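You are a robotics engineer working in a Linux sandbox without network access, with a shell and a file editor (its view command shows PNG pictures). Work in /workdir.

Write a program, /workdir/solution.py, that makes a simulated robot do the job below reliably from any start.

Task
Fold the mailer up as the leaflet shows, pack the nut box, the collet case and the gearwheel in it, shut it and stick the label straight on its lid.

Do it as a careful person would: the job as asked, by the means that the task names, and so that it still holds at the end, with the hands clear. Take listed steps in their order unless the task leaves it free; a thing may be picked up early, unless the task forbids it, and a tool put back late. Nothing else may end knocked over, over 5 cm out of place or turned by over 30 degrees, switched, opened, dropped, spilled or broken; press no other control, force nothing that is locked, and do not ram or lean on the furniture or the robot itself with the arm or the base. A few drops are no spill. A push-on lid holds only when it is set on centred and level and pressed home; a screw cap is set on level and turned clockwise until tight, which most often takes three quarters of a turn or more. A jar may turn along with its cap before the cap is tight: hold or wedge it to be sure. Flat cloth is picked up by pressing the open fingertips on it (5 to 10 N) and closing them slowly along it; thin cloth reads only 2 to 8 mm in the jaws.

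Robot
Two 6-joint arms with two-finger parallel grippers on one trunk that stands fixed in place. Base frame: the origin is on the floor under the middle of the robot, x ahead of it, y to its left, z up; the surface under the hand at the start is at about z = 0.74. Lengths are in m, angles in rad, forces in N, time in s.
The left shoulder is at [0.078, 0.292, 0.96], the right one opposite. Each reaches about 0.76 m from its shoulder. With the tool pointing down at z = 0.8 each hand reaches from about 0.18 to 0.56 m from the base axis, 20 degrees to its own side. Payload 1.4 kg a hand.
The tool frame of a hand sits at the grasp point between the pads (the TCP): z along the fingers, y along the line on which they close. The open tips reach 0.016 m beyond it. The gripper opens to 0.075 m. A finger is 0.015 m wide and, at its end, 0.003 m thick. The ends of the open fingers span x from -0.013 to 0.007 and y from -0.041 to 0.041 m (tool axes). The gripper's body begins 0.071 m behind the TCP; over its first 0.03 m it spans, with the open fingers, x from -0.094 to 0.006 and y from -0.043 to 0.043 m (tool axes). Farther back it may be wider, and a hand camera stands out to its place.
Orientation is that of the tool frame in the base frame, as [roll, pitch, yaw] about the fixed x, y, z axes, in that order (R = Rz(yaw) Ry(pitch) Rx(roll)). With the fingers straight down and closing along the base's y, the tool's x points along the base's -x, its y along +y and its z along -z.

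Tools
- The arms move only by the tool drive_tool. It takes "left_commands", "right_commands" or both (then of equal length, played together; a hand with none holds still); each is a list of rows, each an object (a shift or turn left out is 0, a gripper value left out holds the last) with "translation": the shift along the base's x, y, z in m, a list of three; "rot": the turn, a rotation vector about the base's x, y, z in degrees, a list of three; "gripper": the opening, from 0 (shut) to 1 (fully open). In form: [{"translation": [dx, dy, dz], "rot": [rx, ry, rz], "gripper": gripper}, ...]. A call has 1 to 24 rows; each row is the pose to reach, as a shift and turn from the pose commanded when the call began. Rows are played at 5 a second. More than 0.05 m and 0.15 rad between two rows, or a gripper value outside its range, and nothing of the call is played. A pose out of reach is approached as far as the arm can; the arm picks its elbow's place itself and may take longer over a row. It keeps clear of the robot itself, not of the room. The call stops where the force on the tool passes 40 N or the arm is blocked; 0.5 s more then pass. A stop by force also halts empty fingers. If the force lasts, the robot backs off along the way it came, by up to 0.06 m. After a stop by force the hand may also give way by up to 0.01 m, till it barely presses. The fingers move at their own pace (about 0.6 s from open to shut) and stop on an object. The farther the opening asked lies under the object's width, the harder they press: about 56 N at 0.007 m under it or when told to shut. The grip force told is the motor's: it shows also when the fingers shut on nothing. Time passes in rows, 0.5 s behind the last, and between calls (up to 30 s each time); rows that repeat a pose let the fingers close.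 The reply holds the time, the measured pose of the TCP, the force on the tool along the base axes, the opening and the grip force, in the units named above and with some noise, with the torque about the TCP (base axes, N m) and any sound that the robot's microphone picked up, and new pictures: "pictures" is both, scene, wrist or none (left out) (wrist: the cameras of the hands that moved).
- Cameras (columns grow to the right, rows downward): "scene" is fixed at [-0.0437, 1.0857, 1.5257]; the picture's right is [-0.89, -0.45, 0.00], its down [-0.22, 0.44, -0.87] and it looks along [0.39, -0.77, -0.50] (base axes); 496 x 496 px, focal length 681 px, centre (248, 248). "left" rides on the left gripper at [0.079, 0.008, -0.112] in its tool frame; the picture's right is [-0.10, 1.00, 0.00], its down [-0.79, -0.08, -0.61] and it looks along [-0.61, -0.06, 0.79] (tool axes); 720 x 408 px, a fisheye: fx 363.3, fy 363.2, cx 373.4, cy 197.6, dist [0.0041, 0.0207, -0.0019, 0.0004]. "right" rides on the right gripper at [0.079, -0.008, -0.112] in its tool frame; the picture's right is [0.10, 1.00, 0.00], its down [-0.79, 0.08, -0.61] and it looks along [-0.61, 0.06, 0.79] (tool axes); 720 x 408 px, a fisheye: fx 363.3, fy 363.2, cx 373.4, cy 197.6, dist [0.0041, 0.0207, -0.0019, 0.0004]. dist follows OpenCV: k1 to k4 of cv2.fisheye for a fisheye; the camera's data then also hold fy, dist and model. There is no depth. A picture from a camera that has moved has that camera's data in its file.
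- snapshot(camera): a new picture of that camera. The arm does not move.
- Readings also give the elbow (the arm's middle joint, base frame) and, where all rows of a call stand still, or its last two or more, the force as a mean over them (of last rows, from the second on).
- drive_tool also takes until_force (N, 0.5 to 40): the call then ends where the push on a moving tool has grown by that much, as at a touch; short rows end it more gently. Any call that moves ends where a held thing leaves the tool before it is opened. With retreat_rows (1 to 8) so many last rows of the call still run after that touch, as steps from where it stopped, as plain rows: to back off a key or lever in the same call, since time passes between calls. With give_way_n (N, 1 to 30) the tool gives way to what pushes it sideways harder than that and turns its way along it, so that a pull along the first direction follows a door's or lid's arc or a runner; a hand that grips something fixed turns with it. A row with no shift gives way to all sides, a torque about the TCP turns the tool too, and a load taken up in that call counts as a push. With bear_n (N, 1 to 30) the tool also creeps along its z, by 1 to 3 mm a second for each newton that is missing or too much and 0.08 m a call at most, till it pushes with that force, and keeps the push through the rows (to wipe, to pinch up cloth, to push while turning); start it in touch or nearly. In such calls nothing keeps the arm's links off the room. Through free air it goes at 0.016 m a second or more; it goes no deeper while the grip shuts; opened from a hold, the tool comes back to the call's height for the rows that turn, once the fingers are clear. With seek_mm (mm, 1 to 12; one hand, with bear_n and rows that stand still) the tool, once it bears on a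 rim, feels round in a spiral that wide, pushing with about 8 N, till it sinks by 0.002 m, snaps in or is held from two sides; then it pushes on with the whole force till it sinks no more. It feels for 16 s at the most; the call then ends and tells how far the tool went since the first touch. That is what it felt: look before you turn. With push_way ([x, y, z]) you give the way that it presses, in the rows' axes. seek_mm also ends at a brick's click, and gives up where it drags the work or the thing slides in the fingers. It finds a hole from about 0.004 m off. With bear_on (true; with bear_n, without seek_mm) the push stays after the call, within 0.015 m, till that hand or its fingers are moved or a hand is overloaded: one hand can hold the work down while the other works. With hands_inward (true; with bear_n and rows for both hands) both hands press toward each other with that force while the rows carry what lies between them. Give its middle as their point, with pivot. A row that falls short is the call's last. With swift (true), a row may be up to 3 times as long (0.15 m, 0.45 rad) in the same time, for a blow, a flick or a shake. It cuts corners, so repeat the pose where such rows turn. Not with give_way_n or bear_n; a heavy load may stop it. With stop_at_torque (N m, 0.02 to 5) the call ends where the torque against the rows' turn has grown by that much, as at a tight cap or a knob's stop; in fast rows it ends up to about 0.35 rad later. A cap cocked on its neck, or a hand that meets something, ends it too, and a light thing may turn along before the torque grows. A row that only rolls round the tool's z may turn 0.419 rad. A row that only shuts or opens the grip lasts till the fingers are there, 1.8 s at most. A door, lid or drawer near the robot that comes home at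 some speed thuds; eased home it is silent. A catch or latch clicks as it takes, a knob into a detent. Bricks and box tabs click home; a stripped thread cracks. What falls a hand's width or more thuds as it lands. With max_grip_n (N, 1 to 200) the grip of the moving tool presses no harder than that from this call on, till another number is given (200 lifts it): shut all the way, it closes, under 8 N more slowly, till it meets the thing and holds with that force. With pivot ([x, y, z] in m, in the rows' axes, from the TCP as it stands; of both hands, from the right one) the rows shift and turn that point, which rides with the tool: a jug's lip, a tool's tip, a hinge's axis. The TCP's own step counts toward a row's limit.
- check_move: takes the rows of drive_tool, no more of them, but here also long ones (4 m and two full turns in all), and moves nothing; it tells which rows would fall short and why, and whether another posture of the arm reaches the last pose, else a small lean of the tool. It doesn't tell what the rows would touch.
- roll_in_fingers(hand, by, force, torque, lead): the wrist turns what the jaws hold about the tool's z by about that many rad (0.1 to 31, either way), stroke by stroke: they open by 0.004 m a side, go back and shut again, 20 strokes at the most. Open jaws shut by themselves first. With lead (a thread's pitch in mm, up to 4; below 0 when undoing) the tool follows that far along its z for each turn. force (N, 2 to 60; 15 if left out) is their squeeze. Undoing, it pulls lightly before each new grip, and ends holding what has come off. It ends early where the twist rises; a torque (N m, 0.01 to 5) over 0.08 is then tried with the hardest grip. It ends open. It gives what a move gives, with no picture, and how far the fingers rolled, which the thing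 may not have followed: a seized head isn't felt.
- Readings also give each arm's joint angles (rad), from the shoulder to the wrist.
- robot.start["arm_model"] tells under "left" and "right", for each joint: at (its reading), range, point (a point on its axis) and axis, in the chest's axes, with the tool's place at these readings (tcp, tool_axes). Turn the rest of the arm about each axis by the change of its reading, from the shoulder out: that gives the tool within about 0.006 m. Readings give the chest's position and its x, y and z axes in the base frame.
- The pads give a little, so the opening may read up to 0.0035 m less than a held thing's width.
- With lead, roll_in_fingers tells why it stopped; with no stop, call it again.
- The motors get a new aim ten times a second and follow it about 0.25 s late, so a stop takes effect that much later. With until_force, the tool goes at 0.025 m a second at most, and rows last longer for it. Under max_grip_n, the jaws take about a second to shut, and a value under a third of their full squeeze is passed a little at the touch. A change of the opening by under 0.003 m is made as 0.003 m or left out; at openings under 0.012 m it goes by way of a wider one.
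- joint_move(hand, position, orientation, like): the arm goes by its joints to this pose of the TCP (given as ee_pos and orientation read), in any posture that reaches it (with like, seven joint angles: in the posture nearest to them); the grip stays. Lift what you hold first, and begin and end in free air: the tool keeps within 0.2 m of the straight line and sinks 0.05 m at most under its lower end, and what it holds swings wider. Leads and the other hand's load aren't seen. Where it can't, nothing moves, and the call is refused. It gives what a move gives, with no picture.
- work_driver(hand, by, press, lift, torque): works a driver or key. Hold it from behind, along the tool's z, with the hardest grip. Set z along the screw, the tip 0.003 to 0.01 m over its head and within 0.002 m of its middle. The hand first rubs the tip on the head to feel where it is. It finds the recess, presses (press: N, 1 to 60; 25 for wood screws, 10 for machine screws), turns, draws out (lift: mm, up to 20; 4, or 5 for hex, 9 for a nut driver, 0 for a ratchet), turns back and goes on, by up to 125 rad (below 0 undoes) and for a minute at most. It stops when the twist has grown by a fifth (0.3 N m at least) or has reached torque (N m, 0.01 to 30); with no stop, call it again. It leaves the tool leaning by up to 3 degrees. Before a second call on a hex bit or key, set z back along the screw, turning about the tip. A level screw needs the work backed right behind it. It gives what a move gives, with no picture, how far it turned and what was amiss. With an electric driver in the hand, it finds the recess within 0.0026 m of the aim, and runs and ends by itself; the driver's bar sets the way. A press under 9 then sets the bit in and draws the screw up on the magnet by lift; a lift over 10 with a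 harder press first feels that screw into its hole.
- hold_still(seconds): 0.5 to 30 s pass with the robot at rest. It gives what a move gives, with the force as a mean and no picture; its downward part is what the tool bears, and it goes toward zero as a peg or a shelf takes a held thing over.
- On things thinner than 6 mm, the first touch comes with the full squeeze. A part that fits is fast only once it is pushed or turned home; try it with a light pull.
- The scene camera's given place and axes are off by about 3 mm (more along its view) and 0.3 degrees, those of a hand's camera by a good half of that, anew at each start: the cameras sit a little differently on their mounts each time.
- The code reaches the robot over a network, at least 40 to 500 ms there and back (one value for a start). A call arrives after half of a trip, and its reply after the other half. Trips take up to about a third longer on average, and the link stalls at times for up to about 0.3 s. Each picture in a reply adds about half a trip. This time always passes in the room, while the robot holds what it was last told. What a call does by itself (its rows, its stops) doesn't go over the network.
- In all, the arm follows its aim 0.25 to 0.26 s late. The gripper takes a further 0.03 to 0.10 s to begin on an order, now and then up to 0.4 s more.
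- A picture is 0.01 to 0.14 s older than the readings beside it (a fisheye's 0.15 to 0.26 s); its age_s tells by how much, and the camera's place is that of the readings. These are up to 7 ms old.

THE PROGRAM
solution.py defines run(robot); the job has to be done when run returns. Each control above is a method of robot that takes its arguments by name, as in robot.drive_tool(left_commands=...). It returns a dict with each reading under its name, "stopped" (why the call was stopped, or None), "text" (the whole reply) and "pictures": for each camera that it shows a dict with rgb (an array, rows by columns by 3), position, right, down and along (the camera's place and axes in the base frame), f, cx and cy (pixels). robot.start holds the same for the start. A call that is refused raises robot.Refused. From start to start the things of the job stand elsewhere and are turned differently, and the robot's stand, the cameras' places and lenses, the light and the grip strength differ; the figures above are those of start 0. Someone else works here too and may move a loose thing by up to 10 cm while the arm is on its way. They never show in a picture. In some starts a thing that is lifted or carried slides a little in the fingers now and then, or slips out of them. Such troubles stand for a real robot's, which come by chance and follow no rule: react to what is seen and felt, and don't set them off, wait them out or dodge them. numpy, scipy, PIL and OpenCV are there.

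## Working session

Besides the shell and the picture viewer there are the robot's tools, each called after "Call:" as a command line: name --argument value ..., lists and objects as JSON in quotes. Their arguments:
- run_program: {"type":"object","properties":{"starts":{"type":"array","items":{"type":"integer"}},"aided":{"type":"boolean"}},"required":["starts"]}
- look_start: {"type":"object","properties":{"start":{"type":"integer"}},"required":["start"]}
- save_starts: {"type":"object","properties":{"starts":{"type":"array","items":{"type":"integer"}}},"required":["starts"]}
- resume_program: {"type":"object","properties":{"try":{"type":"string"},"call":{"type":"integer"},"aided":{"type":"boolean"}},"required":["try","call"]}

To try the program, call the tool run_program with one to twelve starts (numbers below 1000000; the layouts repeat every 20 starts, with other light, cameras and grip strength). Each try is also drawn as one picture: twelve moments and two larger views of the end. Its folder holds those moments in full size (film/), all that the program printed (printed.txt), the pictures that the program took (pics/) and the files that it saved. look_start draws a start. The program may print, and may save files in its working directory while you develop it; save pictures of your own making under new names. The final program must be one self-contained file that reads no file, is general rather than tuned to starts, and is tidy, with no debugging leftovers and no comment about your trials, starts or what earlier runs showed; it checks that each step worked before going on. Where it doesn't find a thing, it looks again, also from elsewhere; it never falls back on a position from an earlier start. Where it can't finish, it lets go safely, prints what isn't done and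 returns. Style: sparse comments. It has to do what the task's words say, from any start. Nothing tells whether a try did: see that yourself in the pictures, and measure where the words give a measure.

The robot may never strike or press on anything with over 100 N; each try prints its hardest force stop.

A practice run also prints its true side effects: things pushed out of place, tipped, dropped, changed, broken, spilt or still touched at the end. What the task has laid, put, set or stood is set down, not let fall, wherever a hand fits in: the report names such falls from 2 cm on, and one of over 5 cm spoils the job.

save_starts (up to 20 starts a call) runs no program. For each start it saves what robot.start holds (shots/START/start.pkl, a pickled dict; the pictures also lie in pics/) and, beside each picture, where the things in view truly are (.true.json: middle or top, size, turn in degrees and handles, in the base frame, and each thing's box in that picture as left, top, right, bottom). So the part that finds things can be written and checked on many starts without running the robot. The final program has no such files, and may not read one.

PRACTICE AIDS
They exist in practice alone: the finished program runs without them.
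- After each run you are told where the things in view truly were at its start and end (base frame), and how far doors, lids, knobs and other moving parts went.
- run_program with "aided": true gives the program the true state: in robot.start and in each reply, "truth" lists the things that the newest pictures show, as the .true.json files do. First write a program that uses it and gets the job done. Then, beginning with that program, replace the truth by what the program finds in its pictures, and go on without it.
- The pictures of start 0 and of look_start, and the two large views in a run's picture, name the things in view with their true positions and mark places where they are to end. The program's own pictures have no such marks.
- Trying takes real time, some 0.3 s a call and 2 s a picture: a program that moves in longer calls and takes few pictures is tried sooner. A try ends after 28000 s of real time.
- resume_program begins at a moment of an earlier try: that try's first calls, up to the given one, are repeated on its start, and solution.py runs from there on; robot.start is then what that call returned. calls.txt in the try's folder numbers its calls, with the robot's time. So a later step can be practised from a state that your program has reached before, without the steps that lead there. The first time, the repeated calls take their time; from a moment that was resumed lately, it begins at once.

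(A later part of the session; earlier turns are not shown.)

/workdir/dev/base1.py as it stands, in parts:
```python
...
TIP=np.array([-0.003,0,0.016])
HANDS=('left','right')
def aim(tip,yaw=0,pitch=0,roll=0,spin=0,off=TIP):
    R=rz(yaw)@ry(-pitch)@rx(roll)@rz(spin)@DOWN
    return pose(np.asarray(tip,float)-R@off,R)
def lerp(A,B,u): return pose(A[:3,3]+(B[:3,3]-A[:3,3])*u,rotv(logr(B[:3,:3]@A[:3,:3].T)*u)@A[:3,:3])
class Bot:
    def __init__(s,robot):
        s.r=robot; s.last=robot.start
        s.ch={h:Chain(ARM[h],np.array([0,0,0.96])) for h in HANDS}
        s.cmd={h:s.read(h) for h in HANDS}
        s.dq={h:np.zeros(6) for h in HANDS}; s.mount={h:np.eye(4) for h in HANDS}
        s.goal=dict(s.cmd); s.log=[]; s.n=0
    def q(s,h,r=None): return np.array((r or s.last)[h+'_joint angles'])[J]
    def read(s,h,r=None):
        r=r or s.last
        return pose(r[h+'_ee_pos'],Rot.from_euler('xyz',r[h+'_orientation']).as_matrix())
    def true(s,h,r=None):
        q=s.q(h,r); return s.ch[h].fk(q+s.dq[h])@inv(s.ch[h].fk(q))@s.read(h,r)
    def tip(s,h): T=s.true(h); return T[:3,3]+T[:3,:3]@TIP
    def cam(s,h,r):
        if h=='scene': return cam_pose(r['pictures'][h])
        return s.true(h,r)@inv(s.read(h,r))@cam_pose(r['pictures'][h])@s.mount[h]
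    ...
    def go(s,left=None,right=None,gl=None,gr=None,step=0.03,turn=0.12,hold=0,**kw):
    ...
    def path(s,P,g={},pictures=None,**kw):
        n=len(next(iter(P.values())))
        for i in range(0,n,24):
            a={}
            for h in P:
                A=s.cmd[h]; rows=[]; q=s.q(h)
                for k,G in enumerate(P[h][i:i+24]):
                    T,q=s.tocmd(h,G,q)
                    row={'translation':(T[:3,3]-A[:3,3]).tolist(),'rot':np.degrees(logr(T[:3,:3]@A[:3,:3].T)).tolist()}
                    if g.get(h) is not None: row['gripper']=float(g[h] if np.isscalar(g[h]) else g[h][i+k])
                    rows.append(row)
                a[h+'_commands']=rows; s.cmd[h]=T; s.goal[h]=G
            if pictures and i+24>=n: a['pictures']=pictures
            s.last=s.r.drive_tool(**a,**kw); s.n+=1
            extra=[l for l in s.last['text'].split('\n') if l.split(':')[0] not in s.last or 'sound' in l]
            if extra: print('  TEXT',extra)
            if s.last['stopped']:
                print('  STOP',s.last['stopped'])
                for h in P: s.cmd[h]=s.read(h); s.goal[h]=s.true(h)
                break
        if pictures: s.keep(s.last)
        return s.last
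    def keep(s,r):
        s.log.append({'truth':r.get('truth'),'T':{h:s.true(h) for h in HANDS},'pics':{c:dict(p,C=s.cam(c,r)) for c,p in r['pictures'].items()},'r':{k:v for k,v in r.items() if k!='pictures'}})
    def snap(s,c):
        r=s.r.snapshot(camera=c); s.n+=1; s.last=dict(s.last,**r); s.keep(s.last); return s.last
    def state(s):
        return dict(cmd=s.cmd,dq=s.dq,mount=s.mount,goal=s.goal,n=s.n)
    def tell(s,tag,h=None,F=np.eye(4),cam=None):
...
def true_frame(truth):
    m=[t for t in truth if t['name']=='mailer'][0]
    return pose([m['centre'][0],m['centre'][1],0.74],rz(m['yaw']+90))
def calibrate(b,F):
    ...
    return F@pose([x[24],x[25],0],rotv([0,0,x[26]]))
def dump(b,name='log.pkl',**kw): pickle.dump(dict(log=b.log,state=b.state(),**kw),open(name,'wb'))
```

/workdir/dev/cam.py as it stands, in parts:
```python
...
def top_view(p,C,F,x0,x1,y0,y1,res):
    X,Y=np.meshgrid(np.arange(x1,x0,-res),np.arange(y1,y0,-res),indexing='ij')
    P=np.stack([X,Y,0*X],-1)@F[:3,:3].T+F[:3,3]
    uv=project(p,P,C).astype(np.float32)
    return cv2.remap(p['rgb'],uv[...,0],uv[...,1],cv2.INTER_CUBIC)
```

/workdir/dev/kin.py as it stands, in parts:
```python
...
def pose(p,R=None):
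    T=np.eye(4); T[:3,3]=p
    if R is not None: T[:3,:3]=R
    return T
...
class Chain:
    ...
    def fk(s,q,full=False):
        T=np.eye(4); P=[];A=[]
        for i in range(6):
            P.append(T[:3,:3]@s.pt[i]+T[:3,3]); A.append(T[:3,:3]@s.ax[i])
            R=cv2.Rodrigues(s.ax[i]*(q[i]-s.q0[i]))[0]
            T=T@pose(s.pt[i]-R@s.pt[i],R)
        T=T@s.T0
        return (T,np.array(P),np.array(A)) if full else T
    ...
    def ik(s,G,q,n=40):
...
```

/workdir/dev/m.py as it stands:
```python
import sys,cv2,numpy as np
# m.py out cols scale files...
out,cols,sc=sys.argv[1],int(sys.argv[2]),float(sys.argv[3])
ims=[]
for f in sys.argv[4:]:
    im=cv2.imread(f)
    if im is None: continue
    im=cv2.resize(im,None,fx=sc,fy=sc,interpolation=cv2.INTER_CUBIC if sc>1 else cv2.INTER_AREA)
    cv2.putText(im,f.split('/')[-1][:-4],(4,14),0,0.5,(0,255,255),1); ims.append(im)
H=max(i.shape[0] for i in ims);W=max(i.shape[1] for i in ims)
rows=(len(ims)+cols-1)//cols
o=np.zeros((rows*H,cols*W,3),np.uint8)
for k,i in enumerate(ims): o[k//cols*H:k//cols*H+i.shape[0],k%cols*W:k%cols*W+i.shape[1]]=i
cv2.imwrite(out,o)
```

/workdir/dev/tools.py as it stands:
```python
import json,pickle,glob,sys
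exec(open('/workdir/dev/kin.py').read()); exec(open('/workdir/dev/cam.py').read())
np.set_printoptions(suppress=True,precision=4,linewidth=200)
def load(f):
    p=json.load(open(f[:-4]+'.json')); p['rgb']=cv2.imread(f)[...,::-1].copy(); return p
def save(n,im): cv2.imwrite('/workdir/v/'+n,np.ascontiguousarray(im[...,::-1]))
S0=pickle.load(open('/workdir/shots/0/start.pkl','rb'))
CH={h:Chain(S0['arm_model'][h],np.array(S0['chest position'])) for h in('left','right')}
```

```bash
cd /workdir; head -24 runs/004_start9/printed.txt | cut -c1-700; P=runs/004_start9/pics; ls $P | grep png | head -20 | tr '\n' ' '; python3 dev/m.py v/a.png 2 1 $P/009_right.png $P/010_right.png $P/011_right.png $P/012_scene.png
```

```text
cal cost 25.654605041404352 [-0.0019 -0.0004  0.0012]
STATE 12 {'cmd': {'left': [[-1.0, -0.0, -0.0, 0.27], [0.0, 1.0, -0.0, 0.38], [-0.0, 0.0, -1.0, 0.97], [0.0, 0.0, 0.0, 1.0]], 'right': [[-1.0, 0.0, 0.0, 0.347], [-0.0, 1.0, -0.0, -0.236], [0.0, 0.0, -1.0, 0.916], [0.0, 0.0, 0.0, 1.0]]}, 'dq': {'left': [-0.012775, -0.016953, 0.024293, -0.006357, -0.028715, 0.000772], 'right': [0.011034, 0.014712, -0.013677, 0.014899, 0.048824, 0.018914]}, 'mount': {'left': [[1.0, 0.000408, 0.000103, 0.001052], [-0.000408, 1.0, -0.000143, -0.000698], [-0.000103, 0.000143, 1.0, -0.001817], [0.0, 0.0, 0.0, 1.0]], 'right': [[1.0, -7.4e-05, -5.2e-05, -0.000123], [7.4e-05, 1.0, 0.000949, 0.002181], [5.2e-05, -0.000949, 1.0, 0.001695], [0.0, 0.0, 0.0, 1.0]]}, 'goal':
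above n=18 tip [ 18.2 110.2  35.8] lag [  3.8   2.3 -28.6] F [0.2, 0.6, 0.9] op 0.0
above n=18 tip [-131.7  -18.5   34.9] lag [  3.7  -1.4 -26.9] F [-0.6, 0.5, 0.6] op 0.0
l 4 n=19 tip [ 18.3 110.9  31.4] lag [  3.7   1.6 -28.1] F [0.7, -0.7, -0.2] op 0.0
l 0 n=20 tip [ 17.9 110.3  27.3] lag [  4.1   2.2 -28.1] F [-0.3, -0.8, -0.1] op 0.0
l -4 n=21 tip [ 19.4 110.3  23.9] lag [  2.7   2.2 -28.6] F [0.2, 0.3, 0.5] op 0.0
l -8 n=22 tip [ 18.2 111.   19. ] lag [  3.8   1.6 -27.8] F [0.0, -0.2, -0.2] op 0.0
l -12 n=23 tip [ 18.3 111.6  14.8] lag [  3.7   1.  -27.6] F [0.4, 0.1, 0.7] op 0.0
r 2 n=24 tip [-131.7  -18.6   34.9] lag [  3.7  -1.3 -32.9] F [0.5, -0.2, 0.0] op 0.0
r -2 n=25 tip [-131.7  -18.6   34.9] lag [  3.7  -1.3 -36.9] F [-0.4, 0.7, 0.8] op 0.0
r -5 n=26 tip [-131.7  -18.6   34.9] lag [  3.7  -1.3 -39.9] F [0.1, -0.1, 0.0] op 0.0
r -120 n=27 tip [-123.8  -19.9   36.4] lag [  3.9  -0.1 -39.4] F [-0.9, -0.1, -0.2] op 0.0
r -114 n=28 tip [-117.6  -19.1   36.5] lag [  3.7  -0.8 -39.5] F [-1.9, 0.3, 0.4] op 0.0
r -108 n=29 tip [-112.8  -20.    36.2] lag [  4.9  -0.  -39.2] F [-0.9, 0.1, 1.0] op 0.0
push n=30 tip [-112.8  -20.    36.2] lag [  4.9  -0.  -39.2] F [-0.9, 0.1, 1.0] op 0.0 | M [0.38, -0.086, 0.741] -84.0 0
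r -108 6 n=32 tip [-113.3  -20.2   43.6] lag [  5.3   0.1 -37.6] F [0.3, 0.6, -0.9] op 0.0 | M [0.38, -0.086, 0.741] -84.0 0
r -106 14 n=34 tip [-110.9  -20.4   50.5] lag [  4.9   0.3 -36.5] F [-0.3, -0.9, -0.4] op 0.0 | M [0.38, -0.086, 0.741] -84.0 0
r -100 24 n=36 tip [-105.6  -20.1   61. ] lag [  5.5   0.  -37. ] F [-0.3, 0.4, -0.7] op 0.0 | M [0.38, -0.086, 0.741] -84.0 0
r -85 32 n=38 tip [-89.2 -19.3  70.7] lag [  4.3  -0.7 -38.7] F [-0.1, -1.3, 0.4] op 0.0 | M [0.38, -0.086, 0.741] -84.0 0
r -70 38 n=40 tip [-74.3 -19.8  76.9] lag [  4.4  -0.2 -38.9] F [-1.1, -0.1, -0.8] op 0.0 | M [0.38, -0.086, 0.741] -84.0 0
r -55 40 n=42 tip [-58.8 -19.3  78.4] lag [  3.8  -0.8 -38.4] F [-1.2, -1.1, -0.3] op 0.0 | M [0.38, -0.086, 0.741] -84.0 0
off n=44 tip [-113.1  -19.    87.6] lag [  3.1  -0.9 -37.5] F [0.3, 0.5, 0.1] op 0.0 | M [0.38, -0.086, 0.741] -84.0 0
r -35 35 n=46 tip [-39.9 -20.5  74.1] lag [  4.9   0.4 -39.1] F [-2.1, -0.4, 0.6] op 0.0 | M [0.38, -0.086, 0.741] -84.0 0
000_left.png 000_right.png 000_scene.png 002_left.png 004_left.png 005_left.png 006_left.png 010_right.png 012_right.png 013_right.png 014_right.png 018_left.png 018_right.png 020_left.png 020_right.png 021_left.png 021_right.png 038_scene.png 040_scene.png 042_scene.png [ WARN:0@0.007] global loadsave.cpp:275 findDecoder imread_('runs/004_start9/pics/009_right.png'): can't open/read file: check file path/integrity
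[ WARN:0@0.016] global loadsave.cpp:275 findDecoder imread_('runs/004_start9/pics/011_right.png'): can't open/read file: check file path/integrity
[ WARN:0@0.016] global loadsave.cpp:275 findDecoder imread_('runs/004_start9/pics/012_scene.png'): can't open/read file: check file path/integrity
```

View /workdir/v/a.png

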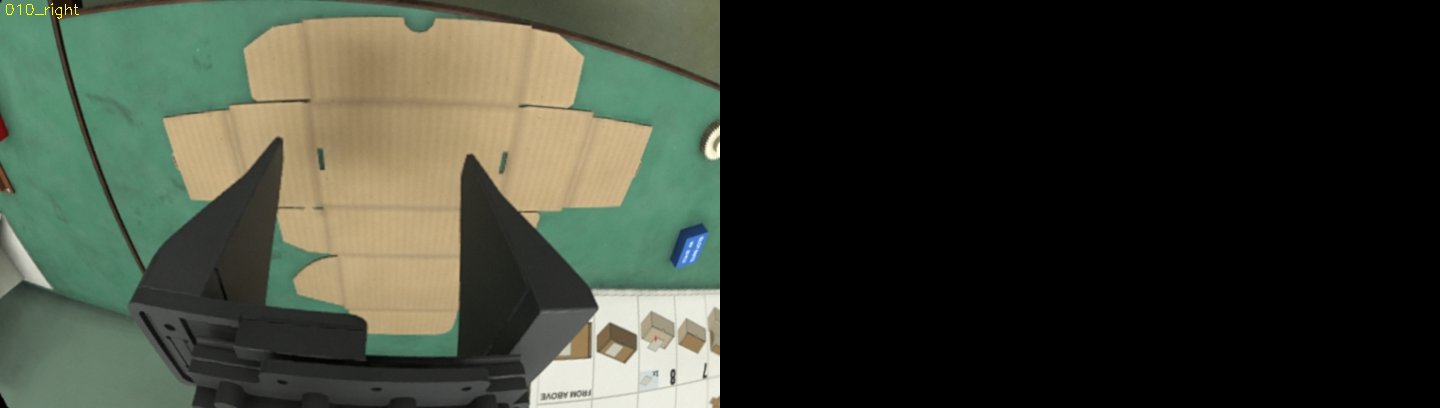

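```bash
cd /workdir; cat runs/004_start9/calls.txt | head -28 | tr '\n' ';'; python3 - <<'E'
exec(open('/workdir/dev/tools.py').read())
L=pickle.load(open('/workdir/runs/004_start9/log.pkl','rb'))
for l in L['log'][7:12]:
    r=l['r']; print(r['clock'],r['left_ee_pos'],r['right_ee_pos'],r['stopped'],[k for k in r if k not in S0])
print(L['log'][8]['r']['text'])
E
P=runs/004_start9/pics;python3 dev/m.py v/a.png 2 1 $P/018_right.png $P/020_right.png $P/021_right.png $P/038_scene.png
```

```text
1 2.8 s drive_tool;2 5.8 s drive_tool;3 8.0 s drive_tool;4 10.6 s drive_tool;5 13.5 s drive_tool;6 14.7 s drive_tool;7 17.5 s drive_tool;8 20.4 s drive_tool;9 22.7 s drive_tool;10 25.3 s drive_tool;11 28.4 s drive_tool;12 29.6 s drive_tool;13 32.9 s drive_tool;14 35.9 s drive_tool;15 37.3 s drive_tool;16 38.1 s drive_tool;17 41.4 s drive_tool;18 42.2 s drive_tool;19 43.4 s drive_tool;20 44.5 s drive_tool;21 45.7 s drive_tool;22 46.9 s drive_tool;23 48.0 s drive_tool;24 48.8 s drive_tool;25 49.6 s drive_tool;26 50.6 s drive_tool;27 51.7 s drive_tool;28 52.9 s drive_tool;28.4 [0.2688, 0.3807, 0.9679] [0.3465, -0.2066, 0.8562] None ['left_mean force', 'right_mean force', "right joints allow a turn about the tool's z of", 'truth']
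35.9 [0.3602, 0.019, 0.8152] [0.3069, -0.1591, 0.8758] None ['left_mean force', 'right_mean force', "left joints allow a turn about the tool's z of", "right joints allow a turn about the tool's z of", 'truth']
37.3 [0.3611, 0.0185, 0.8154] [0.3069, -0.1591, 0.8758] None ['left hand out of reach, approached as far as the arm can', "left joints allow a turn about the tool's z of", "right joints allow a turn about the tool's z of", 'truth']
38.1 [0.3611, 0.0184, 0.8155] [0.3069, -0.1591, 0.8758] None ['left hand out of reach, approached as far as the arm can', "left joints allow a turn about the tool's z of", "right joints allow a turn about the tool's z of", 'truth']
54.1 [0.3825, 0.0288, 0.7658] [0.2564, -0.1162, 0.7913] None ['left_mean force', 'right_mean force', "right joints allow a turn about the tool's z of", 'truth', 'taken']
clock: 35.9
left_ee_pos: [0.3602, 0.019, 0.8152]
left_orientation: [3.119, 0.014, 3.126]
left_wrist_force: [-1.4, 1.3, 0.8]
left_mean force: [-1.88, 1.85, -0.14]
left_moment: [-0.01, -0.01, -0.03]
left_opening: 0.0
left_gripper_force: 38.2
left_joint angles: [0.696, 0.798, 0.0, 1.37, 0.977, 1.597, 0.681]
left_elbow: [0.22, 0.1659, 1.1442]
right_ee_pos: [0.3069, -0.1591, 0.8758]
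right_orientation: [3.119, 0.051, -1.827]
right_wrist_force: [-0.6, -1.4, 0.4]
right_mean force: [-1.12, -0.99, -0.43]
right_moment: [-0.01, -0.03, -0.03]
right_opening: 0.075
right_gripper_force: 0.0
right_joint angles: [0.59, 0.225, 0.0, 1.99, 0.904, 1.52, -0.724]
right_elbow: [0.1249, -0.2559, 1.217]
left joints allow a turn about the tool's z of: [0.349, -1.396]
right joints allow a turn about the tool's z of: [2.967, -1.222]
chest position: [0.0001, 0.0, 0.9601]
chest axes: [[1.0, 0.0, 0.0], [0.0, 1.0, 0.0], [0.0, 0.0, 1.0]]
```

View /workdir/v/a.png

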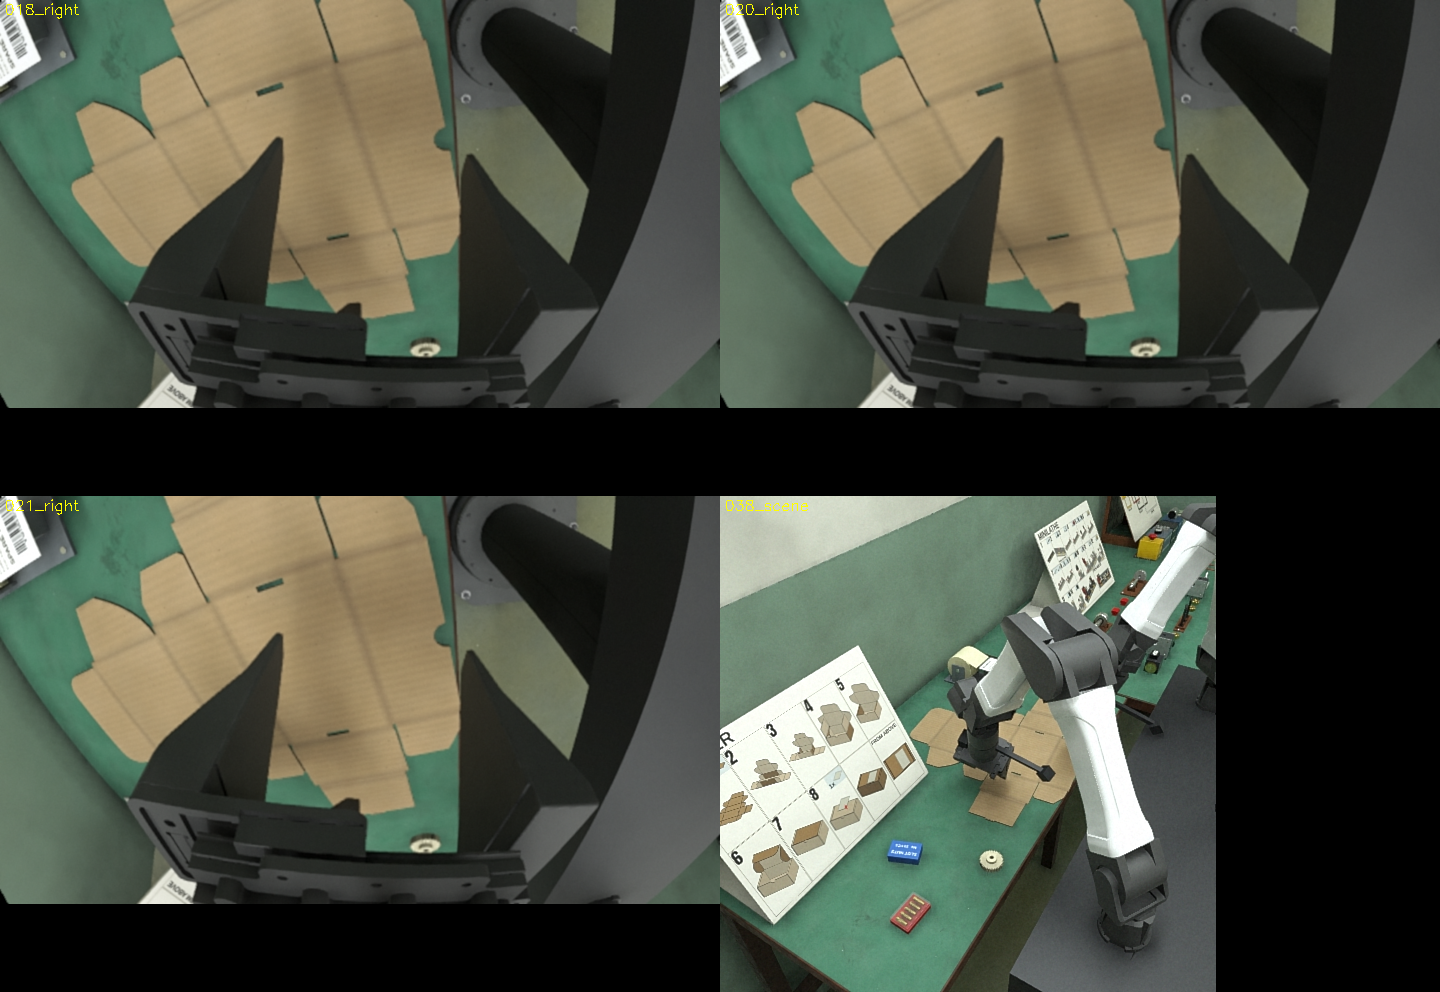

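```bash
cd /workdir/dev; python3 - <<'E'
s=open('base1.py').read()
s=s.replace("""            extra=[l for l in s.last['text'].split('\\n') if l.split(':')[0] not in s.last or 'sound' in l]
            if extra: print('  TEXT',extra)
            if s.last['stopped']:
                print('  STOP',s.last['stopped'])
                for h in P: s.cmd[h]=s.read(h); s.goal[h]=s.true(h)
                break
""","""            extra=[l for l in s.last['text'].split('\\n') if l.split(':')[0] not in s.r.start and 'mean force' not in l and 'allow a turn' not in l]
            s.calls.append((a,kw,{k:v for k,v in s.last.items() if k!='pictures'},dict(s.cmd)))
            if extra: print('  TEXT',s.n,extra)
            short=[h for h in P if any(l.startswith(h+' hand') for l in extra)]
            if s.last['stopped'] or short:
                if s.last['stopped']: print('  STOP',s.last['stopped'])
                for h in P: s.cmd[h]=s.read(h); s.goal[h]=s.true(h)
                break
""").replace("s.log=[]; s.n=0","s.log=[]; s.n=0; s.calls=[]").replace("dict(log=b.log,","dict(log=b.log,calls=b.calls,")
s+='''
def restore(b,st):
    for k in('cmd','dq','mount','goal'): setattr(b,k,{h:np.array(st[k][h]) for h in HANDS})
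    b.n=st['n']
def checkpoint(b,name,**kw):
    pickle.dump(dict(b.state(),**kw),open(f'cp_{name}.pkl','wb')); print('CHECKPOINT',name,b.n)
'''
open('base1.py','w').write(s)
E
cat > e3.py <<'E'
def run(robot):
    b=Bot(robot); F=calibrate(b,true_frame(robot.start['truth'])); checkpoint(b,'cal',F=F)
    A=lambda x,y,z,*a,**k:F@aim([x/1e3,y/1e3,z/1e3],*a,**k)
    b.go(left=aim([0.33,0.15,0.90],0,0),right=aim([0.33,-0.13,0.90],80,50),gl=0,hold=2)
    for yaw,g in((0,0),(-45,0),(-90,0),(-90,1)):
        b.go(left=aim([0.33,0.07,0.79],yaw,0),right=aim([0.33,-0.10,0.88],85,52),gl=g,hold=2,pictures='wrist')
    print(robot.check_move(right_commands=[{'translation':[0,0.02*k,0]} for k in range(1,8)])['text'])
    b.go(left=A(20,110,60,-70,25),right=A(-135,-20,50,0,20),gl=0,gr=0,hold=2)
    b.go(left=A(20,110,8,-70,25),right=A(-128,-20,8,0,20),hold=1); b.tell('above','left',F); b.tell('above','right',F)
    for z in(4,0,-4,-8,-12):
        b.go(left=A(20,110,z,-70,25),hold=2); b.tell(f'l {z}','left',F)
    for z in(2,-2,-5):
        b.go(right=A(-128,-20,z,0,20),hold=2); b.tell(f'r {z}','right',F)
    dump(b,F=F)
E
./mk e3.py
```

```text
(no output)
```

Call:
run_program --starts '[9]'

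```text
start 9: the program crashed; ended at 0 s after 0 calls; force stops 0; side effects: none; picture: runs/005_start9/film.png
truly, at the start (base frame, m): mailer middle [0.38, -0.086, 0.741], turned -84.0 degrees; nut box middle [0.446, 0.284, 0.748], turned 22.0 degrees; mailer inside top [0.384, -0.085, 0.743], turned -84.0 degrees; collet case middle [0.367, 0.377, 0.748], turned -94.0 degrees; gearwheel middle [0.304, 0.219, 0.748], turned -131.0 degrees; label middle [0.56, -0.28, 0.806], turned -90.0 degrees; mailer left inner wall middle [0.36, 0.1, 0.741], turned to -0.0 degrees (shut 90.0, open 0.0); mailer front wall middle [0.296, -0.095, 0.741], turned to 0.0 degrees (shut 90.0, open 0.0); mailer left wall top middle [0.364, 0.065, 0.741], turned to -0.0 degrees (shut 90.0, open 0.0); mailer left front ear middle [0.287, 0.007, 0.741], turned to -0.0 degrees (shut 90.0, open 0.0); mailer left outer wall middle [0.367, 0.03, 0.741], turned to -0.0 degrees (shut 90.0, open 0.0); mailer right front ear middle [0.308, -0.197, 0.741], turned to -0.0 degrees (shut 90.0, open 0.0); mailer left back ear middle [0.451, 0.025, 0.741], turned to 0.0 degrees (shut 90.0, open 0.0); mailer right outer wall middle [0.392, -0.201, 0.741], turned to -0.0 degrees (shut 90.0, open 0.0); mailer back wall middle [0.463, -0.077, 0.741], turned to -0.0 degrees (shut 90.0, open 0.0); leaflet middle [0.634, 0.293, 0.873], turned -91.0 degrees
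truly, at the end (base frame, m): mailer middle [0.38, -0.086, 0.741], turned -84.0 degrees; nut box middle [0.446, 0.284, 0.748], turned 22.0 degrees; mailer inside top [0.384, -0.085, 0.743], turned -84.0 degrees; collet case middle [0.367, 0.377, 0.748], turned -94.0 degrees; gearwheel middle [0.304, 0.219, 0.748], turned -131.0 degrees; label middle [0.56, -0.28, 0.806], turned -90.0 degrees; mailer left inner wall middle [0.36, 0.1, 0.741], turned to -0.0 degrees (shut 90.0, open 0.0); mailer front wall middle [0.296, -0.095, 0.741], turned to 0.0 degrees (shut 90.0, open 0.0); mailer left wall top middle [0.364, 0.065, 0.741], turned to -0.0 degrees (shut 90.0, open 0.0); mailer left front ear middle [0.287, 0.007, 0.741], turned to -0.0 degrees (shut 90.0, open 0.0); mailer left outer wall middle [0.367, 0.03, 0.741], turned to -0.0 degrees (shut 90.0, open 0.0); mailer right front ear middle [0.308, -0.197, 0.741], turned to -0.0 degrees (shut 90.0, open 0.0); mailer left back ear middle [0.451, 0.025, 0.741], turned to 0.0 degrees (shut 90.0, open 0.0); mailer right outer wall middle [0.392, -0.201, 0.741], turned to -0.0 degrees (shut 90.0, open 0.0); mailer back wall middle [0.463, -0.077, 0.741], turned to -0.0 degrees (shut 90.0, open 0.0); leaflet middle [0.634, 0.293, 0.873], turned -91.0 degrees
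truly, parts that move: mailer left inner wall turns from 90 (shut) to 0 (open) degrees: -0 at the start, -0 to -0 on the way, -0 at the end; mailer front wall turns from 90 (shut) to 0 (open) degrees: 0 at the start, 0 to 0 on the way, 0 at the end; mailer left wall top turns from 90 (shut) to 0 (open) degrees: -0 at the start, -0 to -0 on the way, -0 at the end; mailer left front ear turns from 90 (shut) to 0 (open) degrees: -0 at the start, -0 to -0 on the way, -0 at the end; mailer left outer wall turns from 90 (shut) to 0 (open) degrees: -0 at the start, -0 to -0 on the way, -0 at the end; mailer right front ear turns from 90 (shut) to 0 (open) degrees: -0 at the start, -0 to -0 on the way, -0 at the end; mailer left back ear turns from 90 (shut) to 0 (open) degrees: 0 at the start, 0 to 0 on the way, 0 at the end; mailer right outer wall turns from 90 (shut) to 0 (open) degrees: -0 at the start, -0 to -0 on the way, -0 at the end
Traceback (most recent call last):
  File "solution.py", line 225, in run
    b=Bot(robot); F=calibrate(b,true_frame(robot.start['truth'])); checkpoint(b,'cal',F=F)
                                           ~~~~~~~~~~~^^^^^^^^^
KeyError: 'truth'
```

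Call:
run_program --starts '[9]' --aided true

```text
start 9: the program ran to its end; ended at 55 s after 28 calls; force stops 0; side effects: spares box left side is still touched; picture: runs/006_start9/film.png
truly, at the start (base frame, m): mailer middle [0.38, -0.086, 0.741], turned -84.0 degrees; nut box middle [0.446, 0.284, 0.748], turned 22.0 degrees; mailer inside top [0.384, -0.085, 0.743], turned -84.0 degrees; collet case middle [0.367, 0.377, 0.748], turned -94.0 degrees; gearwheel middle [0.304, 0.219, 0.748], turned -131.0 degrees; label middle [0.56, -0.28, 0.806], turned -90.0 degrees; mailer left inner wall middle [0.36, 0.1, 0.741], turned to -0.0 degrees (shut 90.0, open 0.0); mailer front wall middle [0.296, -0.095, 0.741], turned to 0.0 degrees (shut 90.0, open 0.0); mailer left wall top middle [0.364, 0.065, 0.741], turned to -0.0 degrees (shut 90.0, open 0.0); mailer left front ear middle [0.287, 0.007, 0.741], turned to -0.0 degrees (shut 90.0, open 0.0); mailer left outer wall middle [0.367, 0.03, 0.741], turned to -0.0 degrees (shut 90.0, open 0.0); mailer right front ear middle [0.308, -0.197, 0.741], turned to -0.0 degrees (shut 90.0, open 0.0); mailer left back ear middle [0.451, 0.025, 0.741], turned to 0.0 degrees (shut 90.0, open 0.0); mailer right outer wall middle [0.392, -0.201, 0.741], turned to -0.0 degrees (shut 90.0, open 0.0); mailer back wall middle [0.463, -0.077, 0.741], turned to -0.0 degrees (shut 90.0, open 0.0); leaflet middle [0.634, 0.293, 0.873], turned -91.0 degrees
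truly, at the end (base frame, m): mailer middle [0.38, -0.086, 0.742], turned -84.0 degrees; nut box middle [0.446, 0.284, 0.748], turned 22.0 degrees; mailer inside top [0.384, -0.085, 0.743], turned -84.0 degrees; collet case middle [0.367, 0.377, 0.748], turned -94.0 degrees; gearwheel middle [0.304, 0.219, 0.748], turned -131.0 degrees; label middle [0.56, -0.28, 0.806], turned -90.0 degrees; mailer left outer wall middle [0.367, 0.029, 0.741], turned to -0.0 degrees (shut 90.0, open 0.0); mailer left wall top middle [0.364, 0.065, 0.741], turned to 0.1 degrees (shut 90.0, open 0.0); mailer left back ear middle [0.451, 0.025, 0.742], turned to 0.0 degrees (shut 90.0, open 0.0); mailer left inner wall middle [0.36, 0.1, 0.742], turned to -0.0 degrees (shut 90.0, open 0.0); mailer front wall middle [0.296, -0.095, 0.742], turned to -0.0 degrees (shut 90.0, open 0.0); mailer left front ear middle [0.287, 0.007, 0.742], turned to 0.0 degrees (shut 90.0, open 0.0); mailer right front ear middle [0.308, -0.197, 0.742], turned to -0.0 degrees (shut 90.0, open 0.0); mailer back wall middle [0.463, -0.077, 0.741], turned to 0.0 degrees (shut 90.0, open 0.0); mailer left lid wing middle [0.535, 0.027, 0.742], turned to 0.0 degrees (shut 90.0, open 0.0); mailer right outer wall middle [0.392, -0.201, 0.742], turned to -0.0 degrees (shut 90.0, open 0.0)
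truly, parts that move: mailer left inner wall turns from 90 (shut) to 0 (open) degrees: -0 at the start, -0 to -0 on the way, -0 at the end; mailer front wall turns from 90 (shut) to 0 (open) degrees: 0 at the start, 0 to 0 on the way, -0 at the end; mailer left wall top turns from 90 (shut) to 0 (open) degrees: -0 at the start, -0 to 0.1 on the way, 0.1 at the end; mailer left front ear turns from 90 (shut) to 0 (open) degrees: -0 at the start, -0 to -0 on the way, 0 at the end; mailer left outer wall turns from 90 (shut) to 0 (open) degrees: -0 at the start, -0 to -0 on the way, -0 at the end; mailer right front ear turns from 90 (shut) to 0 (open) degrees: -0 at the start, -0 to -0 on the way, -0 at the end; mailer left back ear turns from 90 (shut) to 0 (open) degrees: 0 at the start, 0 to 0 on the way, 0 at the end; mailer right outer wall turns from 90 (shut) to 0 (open) degrees: -0 at the start, -0 to -0 on the way, -0 at the end
cal cost 26.508441447892054 [-0.002  -0.0004  0.0011]
CHECKPOINT cal 12
right hand would fall short: row 3, 4, 5, 6, 7 (row 3: the arm would meet the other arm; short by 0.019 m and 0.0 rad; no clear posture reaches the last pose from here)
  TEXT 19 ["right hand out of reach, approached as far as the arm can: row 1 (row 1: the arm would meet the robot's body; short by 0.005 m and 0.0 rad)"]
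above n=19 tip [ 20.1 108.9  37.2] lag [0. 0. 0.] F [-2.8, 1.6, 0.8] op 0.0
above n=19 tip [-131.6  -18.6   36.2] lag [0. 0. 0.] F [0.1, 2.3, 0.1] op 0.0
l 4 n=20 tip [ 18.8 109.9   8.4] lag [ 1.1  0.  -4.3] F [-0.9, 1.1, 5.4] op 0.0
l 0 n=21 tip [ 18.8 109.9   8.1] lag [ 1.1  0.  -8. ] F [-1.2, 1.9, 5.3] op 0.0
l -4 n=22 tip [ 18.9 109.9   7.9] lag [  1.    0.  -11.9] F [-3.9, 2.9, 10.0] op 0.0
l -8 n=23 tip [ 18.9 109.9   7.7] lag [  1.    0.  -15.7] F [-3.2, 2.4, 11.8] op 0.0
l -12 n=24 tip [ 18.9 109.9   7.4] lag [  1.    0.  -19.4] F [-5.1, 4.1, 13.3] op 0.0
  TEXT 25 ["right hand out of reach, approached as far as the arm can: row 1 (row 1: the arm would meet the robot's body; short by 0.015 m and 0.0 rad)"]
r 2 n=25 tip [-132.   -18.7   35.1] lag [0. 0. 0.] F [-0.3, 0.4, 0.7] op 0.0
  TEXT 26 ["right hand out of reach, approached as far as the arm can: row 1 (row 1: the arm would meet the robot's body; short by 0.019 m and 0.0 rad)"]
r -2 n=26 tip [-132.   -18.7   35.1] lag [0. 0. 0.] F [-0.4, 0.0, 0.0] op 0.0
  TEXT 27 ["right hand out of reach, approached as far as the arm can: row 1 (row 1: the arm would meet the robot's body; short by 0.02 m and 0.0 rad)"]
r -5 n=27 tip [-132.   -18.7   35.1] lag [0. 0. 0.] F [-0.3, 0.1, 0.9] op 0.0
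```

```bash
cd /workdir; python3 - <<'E'
exec(open('/workdir/dev/tools.py').read())
L=pickle.load(open('/workdir/runs/006_start9/log.pkl','rb'))
ims=[]
for l,ax in zip([L['log'][8],L['log'][10],L['log'][11]],(0,1,1)):
    p=l['pics']['right']; T=l['T']['left']
    # plane through the tool axis, picture up = -z
    R=np.array([[0,0,0],[0,0,0],[0,0,0.]]); R[:,0]=[0,0,-1]; R[:,1]=[1,0,0] if ax==0 else [0,1,0]; R[:,2]=np.cross(R[:,0],R[:,1])
    im=top_view(p,p['C'],T@pose([0,0,0],R),-0.03,0.16,-0.12,0.12,0.0004).copy()
    im=(255*(im/255.)**0.55).astype(np.uint8)
    for k in range(-2,16,2):
        y=int((0.16-k*0.01)/0.0004); cv2.line(im,(0,y),(600,y),(255,255,0)); cv2.putText(im,str(-k*10),(0,y-2),0,0.35,(255,255,0))
    for k in range(-12,13,2):
        x=int((0.12-k*0.01)/0.0004); cv2.line(im,(x,0),(x,500),(255,255,0)); cv2.putText(im,str(k*10),(x+2,10),0,0.35,(255,255,0))
    ims.append(im)
save('a.png',np.hstack(ims))
E
```

```text
(no output)
```

View /workdir/v/a.png

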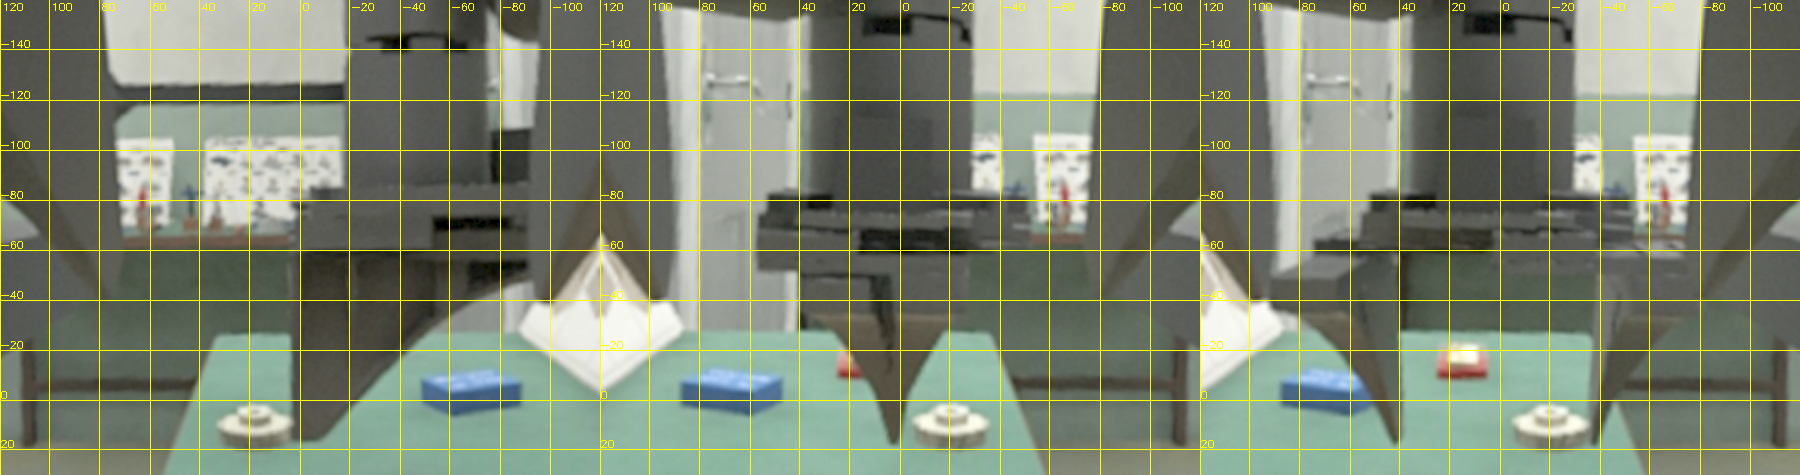

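```bash
cd /workdir/dev; cat > mk <<'E'
#!/bin/bash
# mk [cp.pkl] files...
cd /workdir/dev
if [[ $1 == *.pkl ]]; then python3 -c "
import pickle,base64;print('import pickle,base64\nCP=pickle.loads(base64.b64decode(%r))'%base64.b64encode(open('$1','rb').read()))" > cp.py; shift; else echo > cp.py; fi
cat kin.py cam.py flat.py arm.py base1.py cp.py "$@" > ../solution.py; python3 -m py_compile ../solution.py
E
python3 - <<'E'
s=open('base1.py').read()
s=s.replace("""    return pose(np.asarray(tip,float)-R@off,R)""","""    return pose(np.asarray(tip,float)-R@off+[0,0,0.009*abs(R[2,0])+0.002*abs(R[2,1])],R)""")
s=s.replace("def tip(s,h): T=s.true(h); return T[:3,3]+T[:3,:3]@TIP","def tip(s,h): T=s.true(h); return T[:3,3]+T[:3,:3]@TIP-[0,0,0.009*abs(T[2,0])+0.002*abs(T[2,1])]")
open('base1.py','w').write(s)
E
cat > e4.py <<'E'
def run(robot):
    b=Bot(robot); restore(b,CP); F=CP['F']
    A=lambda x,y,z,*a,**k:F@aim([x/1e3,y/1e3,z/1e3],*a,**k)
    R=lambda x,z:A(x,-20,z,80,15)
    b.go(left=A(20,110,60,-20,10,-20),right=R(-130,50),gl=0,gr=0,hold=2)
    b.go(left=A(20,110,8,-20,10,-20),right=R(-128,8),hold=1); b.tell('above','left',F); b.tell('above','right',F)
    b.go(left=A(20,110,-12,-20,10,-20),hold=2); b.tell(f'l','left',F)
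    for z in(2,-2,-5):
        b.go(right=R(-128,z),hold=2); b.tell(f'r {z}','right',F)
    for x in(-120,-114,-108):
        b.go(right=R(x,-3),hold=2); b.tell(f'r {x}','right',F)
    b.tell('push','right',F,'right')
    for x,z in((-108,6),(-106,14),(-100,24),(-85,32),(-70,38),(-55,40)):
        b.go(right=R(x,z),step=0.004,hold=1); b.tell(f'r {x} {z}','right',F,'right')
    b.go(right=R(-110,50),hold=2); b.tell('off','right',F,'right')
    for x,z in((-35,35),(-20,28),(-5,22)):
        b.go(right=R(x,z),step=0.01,hold=1); b.tell(f'r {x} {z}','right',F,'right')
        b.go(right=R(-110,50),hold=2); b.tell('off','right',F,'right')
    robot.hold_still(seconds=20); b.tell('later','right',F,'right'); b.snap('scene')
    dump(b,F=F)
E
./mk ../runs/006_start9/cp_cal.pkl e4.py
```

```text
(no output)
```

Call:
resume_program --try "006_start9" --call 12 --aided true

```text
start 9: the program ran to its end; ended at 89 s after 39 calls; force stops 0; side effects: spares box left side is still touched; picture: runs/007_start9/film.png
truly, at the start (base frame, m): mailer middle [0.38, -0.086, 0.741], turned -84.0 degrees; nut box middle [0.446, 0.284, 0.748], turned 22.0 degrees; mailer inside top [0.384, -0.085, 0.743], turned -84.0 degrees; collet case middle [0.367, 0.377, 0.748], turned -94.0 degrees; gearwheel middle [0.304, 0.219, 0.748], turned -131.0 degrees; label middle [0.56, -0.28, 0.806], turned -90.0 degrees; mailer left inner wall middle [0.36, 0.1, 0.741], turned to -0.0 degrees (shut 90.0, open 0.0); mailer front wall middle [0.296, -0.095, 0.741], turned to 0.0 degrees (shut 90.0, open 0.0); mailer left wall top middle [0.364, 0.065, 0.741], turned to -0.0 degrees (shut 90.0, open 0.0); mailer left front ear middle [0.287, 0.007, 0.741], turned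 to -0.0 degrees (shut 90.0, open 0.0); mailer left outer wall middle [0.367, 0.03, 0.741], turned to -0.0 degrees (shut 90.0, open 0.0); mailer right front ear middle [0.308, -0.197, 0.741], turned to -0.0 degrees (shut 90.0, open 0.0); mailer left back ear middle [0.451, 0.025, 0.741], turned to 0.0 degrees (shut 90.0, open 0.0); mailer right outer wall middle [0.392, -0.201, 0.741], turned to -0.0 degrees (shut 90.0, open 0.0); mailer back wall middle [0.463, -0.077, 0.741], turned to -0.0 degrees (shut 90.0, open 0.0); leaflet middle [0.634, 0.293, 0.873], turned -91.0 degrees
truly, at the end (base frame, m): mailer middle [0.38, -0.086, 0.741], turned -84.0 degrees; nut box middle [0.446, 0.284, 0.748], turned 22.0 degrees; mailer inside top [0.384, -0.086, 0.743], turned -84.0 degrees; collet case middle [0.367, 0.377, 0.748], turned -94.0 degrees; gearwheel middle [0.304, 0.219, 0.748], turned -131.0 degrees; label middle [0.56, -0.28, 0.806], turned -90.0 degrees; mailer left outer wall middle [0.367, 0.029, 0.741], turned to -0.0 degrees (shut 90.0, open 0.0); mailer left wall top middle [0.364, 0.065, 0.741], turned to 0.1 degrees (shut 90.0, open 0.0); mailer left back ear middle [0.451, 0.025, 0.742], turned to 0.0 degrees (shut 90.0, open 0.0); mailer left inner wall middle [0.36, 0.1, 0.742], turned to -0.0 degrees (shut 90.0, open 0.0); mailer front wall middle [0.296, -0.095, 0.742], turned to -0.0 degrees (shut 90.0, open 0.0); mailer right front ear middle [0.308, -0.197, 0.742], turned to -0.0 degrees (shut 90.0, open 0.0); mailer left front ear middle [0.287, 0.007, 0.742], turned to 0.0 degrees (shut 90.0, open 0.0); mailer back wall middle [0.463, -0.077, 0.741], turned to 0.0 degrees (shut 90.0, open 0.0); mailer left lid wing middle [0.535, 0.027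, 0.741], turned to 0.0 degrees (shut 90.0, open 0.0); mailer right outer wall middle [0.392, -0.201, 0.742], turned to -0.0 degrees (shut 90.0, open 0.0)
truly, parts that move: mailer left inner wall turns from 90 (shut) to 0 (open) degrees: -0 at the start, -0 to -0 on the way, -0 at the end; mailer front wall turns from 90 (shut) to 0 (open) degrees: 0 at the start, 0 to 0 on the way, -0 at the end; mailer left wall top turns from 90 (shut) to 0 (open) degrees: -0 at the start, -0 to 0.1 on the way, 0.1 at the end; mailer left front ear turns from 90 (shut) to 0 (open) degrees: -0 at the start, -0 to -0 on the way, 0 at the end; mailer left outer wall turns from 90 (shut) to 0 (open) degrees: -0 at the start, -0 to -0 on the way, -0 at the end; mailer right front ear turns from 90 (shut) to 0 (open) degrees: -0 at the start, -0 to -0 on the way, -0 at the end; mailer left back ear turns from 90 (shut) to 0 (open) degrees: 0 at the start, 0 to 0 on the way, 0 at the end; mailer right outer wall turns from 90 (shut) to 0 (open) degrees: -0 at the start, -0 to -0 on the way, -0 at the end
4 -0.8] F [-1.5, -0.6, 2.0] op 0.0
above n=14 tip [-127.3  -20.     9.1] lag [-0.6 -0.1 -1.1] F [0.6, 0.0, 0.4] op 0.0
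l n=15 tip [ 20.3 109.2   3.7] lag [ -0.4   0.7 -15.7] F [-2.6, 2.7, 8.6] op 0.0
r 2 n=16 tip [-128.   -20.5    2.6] lag [ 0.1  0.4 -0.6] F [-0.7, 0.6, -0.4] op 0.0
r -2 n=17 tip [-128.1  -20.5   -0.7] lag [ 0.2  0.4 -1.3] F [-0.6, 0.3, 2.6] op 0.0
r -5 n=18 tip [-128.   -20.6   -1. ] lag [ 0.1  0.5 -4. ] F [-2.6, -1.0, 5.2] op 0.0
r -120 n=19 tip [-127.1  -21.3   -1. ] lag [ 6.8  1.2 -2. ] F [-2.2, -0.5, 5.1] op 0.0
r -114 n=20 tip [-126.7  -21.5   -0.9] lag [12.1  1.4 -2.1] F [-3.5, 0.2, 4.9] op 0.0
r -108 n=21 tip [-126.3  -22.1   -1.2] lag [17.4  2.1 -1.9] F [-3.5, 0.2, 5.3] op 0.0
push n=22 tip [-126.3  -22.1   -1.2] lag [17.4  2.1 -1.9] F [-3.5, 0.2, 5.3] op 0.0 | M [0.38, -0.086, 0.741] -84.0 0
r -108 6 n=24 tip [-111.8  -19.6    4.2] lag [ 3.6 -0.4  1.8] F [0.9, -0.5, -0.4] op 0.0 | M [0.38, -0.086, 0.741] -84.0 0
r -106 14 n=26 tip [-109.1  -19.6   12.1] lag [ 3.  -0.5  1.9] F [-0.3, 0.3, -1.2] op 0.0 | M [0.38, -0.086, 0.741] -84.0 0
r -100 24 n=28 tip [-103.1  -19.5   22.1] lag [ 2.9 -0.6  1.9] F [-1.1, 0.2, -0.2] op 0.0 | M [0.38, -0.086, 0.741] -84.0 0
r -85 32 n=30 tip [-86.  -20.5  31.7] lag [1.1 0.5 0.3] F [-1.3, -0.5, 0.4] op 0.0 | M [0.38, -0.086, 0.741] -84.0 0
r -70 38 n=32 tip [-70.3 -20.3  38.6] lag [ 0.4  0.3 -0.6] F [-1.6, -0.2, -1.3] op 0.0 | M [0.38, -0.086, 0.741] -84.0 0
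r -55 40 n=34 tip [-55.1 -21.1  40.1] lag [ 0.2  1.1 -0.1] F [-1.4, -0.4, 0.8] op 0.0 | M [0.38, -0.086, 0.741] -84.0 0
off n=36 tip [-109.9  -19.6   48.9] lag [-0.1 -0.3  1. ] F [1.4, 0.8, -1.1] op 0.0 | M [0.38, -0.086, 0.741] -84.0 0
r -35 35 n=38 tip [-34.8 -19.8  35.2] lag [-0.2 -0.2 -0.2] F [-0.6, -1.7, 0.3] op 0.0 | M [0.38, -0.086, 0.741] -84.0 0
off n=40 tip [-110.5  -21.4   49.7] lag [0.5 1.4 0.2] F [1.0, 0.7, 1.0] op 0.0 | M [0.38, -0.086, 0.741] -84.0 0
r -20 28 n=42 tip [-20.  -20.6  29.4] lag [ 0.1  0.5 -1.4] F [-1.4, 0.1, 0.9] op 0.0 | M [0.38, -0.086, 0.741] -84.0 0
off n=44 tip [-109.8  -21.3   50.1] lag [-0.2  1.3 -0.1] F [0.1, 0.0, -0.5] op 0.0 | M [0.38, -0.086, 0.741] -84.0 0
r -5 22 n=46 tip [ -5.8 -20.1  23.1] lag [ 0.9  0.  -1. ] F [-0.7, 0.1, -0.1] op 0.0 | M [0.38, -0.086, 0.741] -84.0 0
off n=48 tip [-110.7  -19.1   49.4] lag [ 0.6 -0.9  0.6] F [2.2, 0.9, -0.4] op 0.0 | M [0.38, -0.086, 0.741] -84.0 0
later n=49 tip [-110.7  -19.1   49.4] lag [ 0.6 -0.9  0.6] F [2.2, 0.9, -0.4] op 0.0 | M [0.38, -0.086, 0.741] -84.0 0
```

```bash
cd /workdir/dev; cat > e5.py <<'E'
def run(robot):
    b=Bot(robot); rng=np.random.default_rng(1); out=[]
    b.go(left=aim([0.3,0.25,0.88],-30,10),right=aim([0.3,-0.25,0.88],30,10),gl=0,gr=0,hold=2)
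    q={h:b.ch[h].ik(b.cmd[h],b.q(h))[0] for h in HANDS}; q0=dict(q)
    for k in range(70):
        P={}
        sc=[0.06,0.01,0.004,0.02][k%4]
        for h in HANDS:
            qn=q[h]+sc*rng.normal(size=6)*[1,1,1,2,2,2]-0.2*(q[h]-q0[h])*(k%4==0)
            P[h]=[b.ch[h].fk(q[h]+(qn-q[h])*u) for u in([.25,.5,.75,1,1] if k%8<4 else [.25,.5,.75,1])]; q[h]=qn
        b.path(P); out.append({h:(q[h],b.ch[h].ik(b.read(h),q[h])[0],b.last[h+'_wrist_force']) for h in HANDS})
    pickle.dump(out,open('fric.pkl','wb'))
E
./mk e5.py
```

```text
(no output)
```

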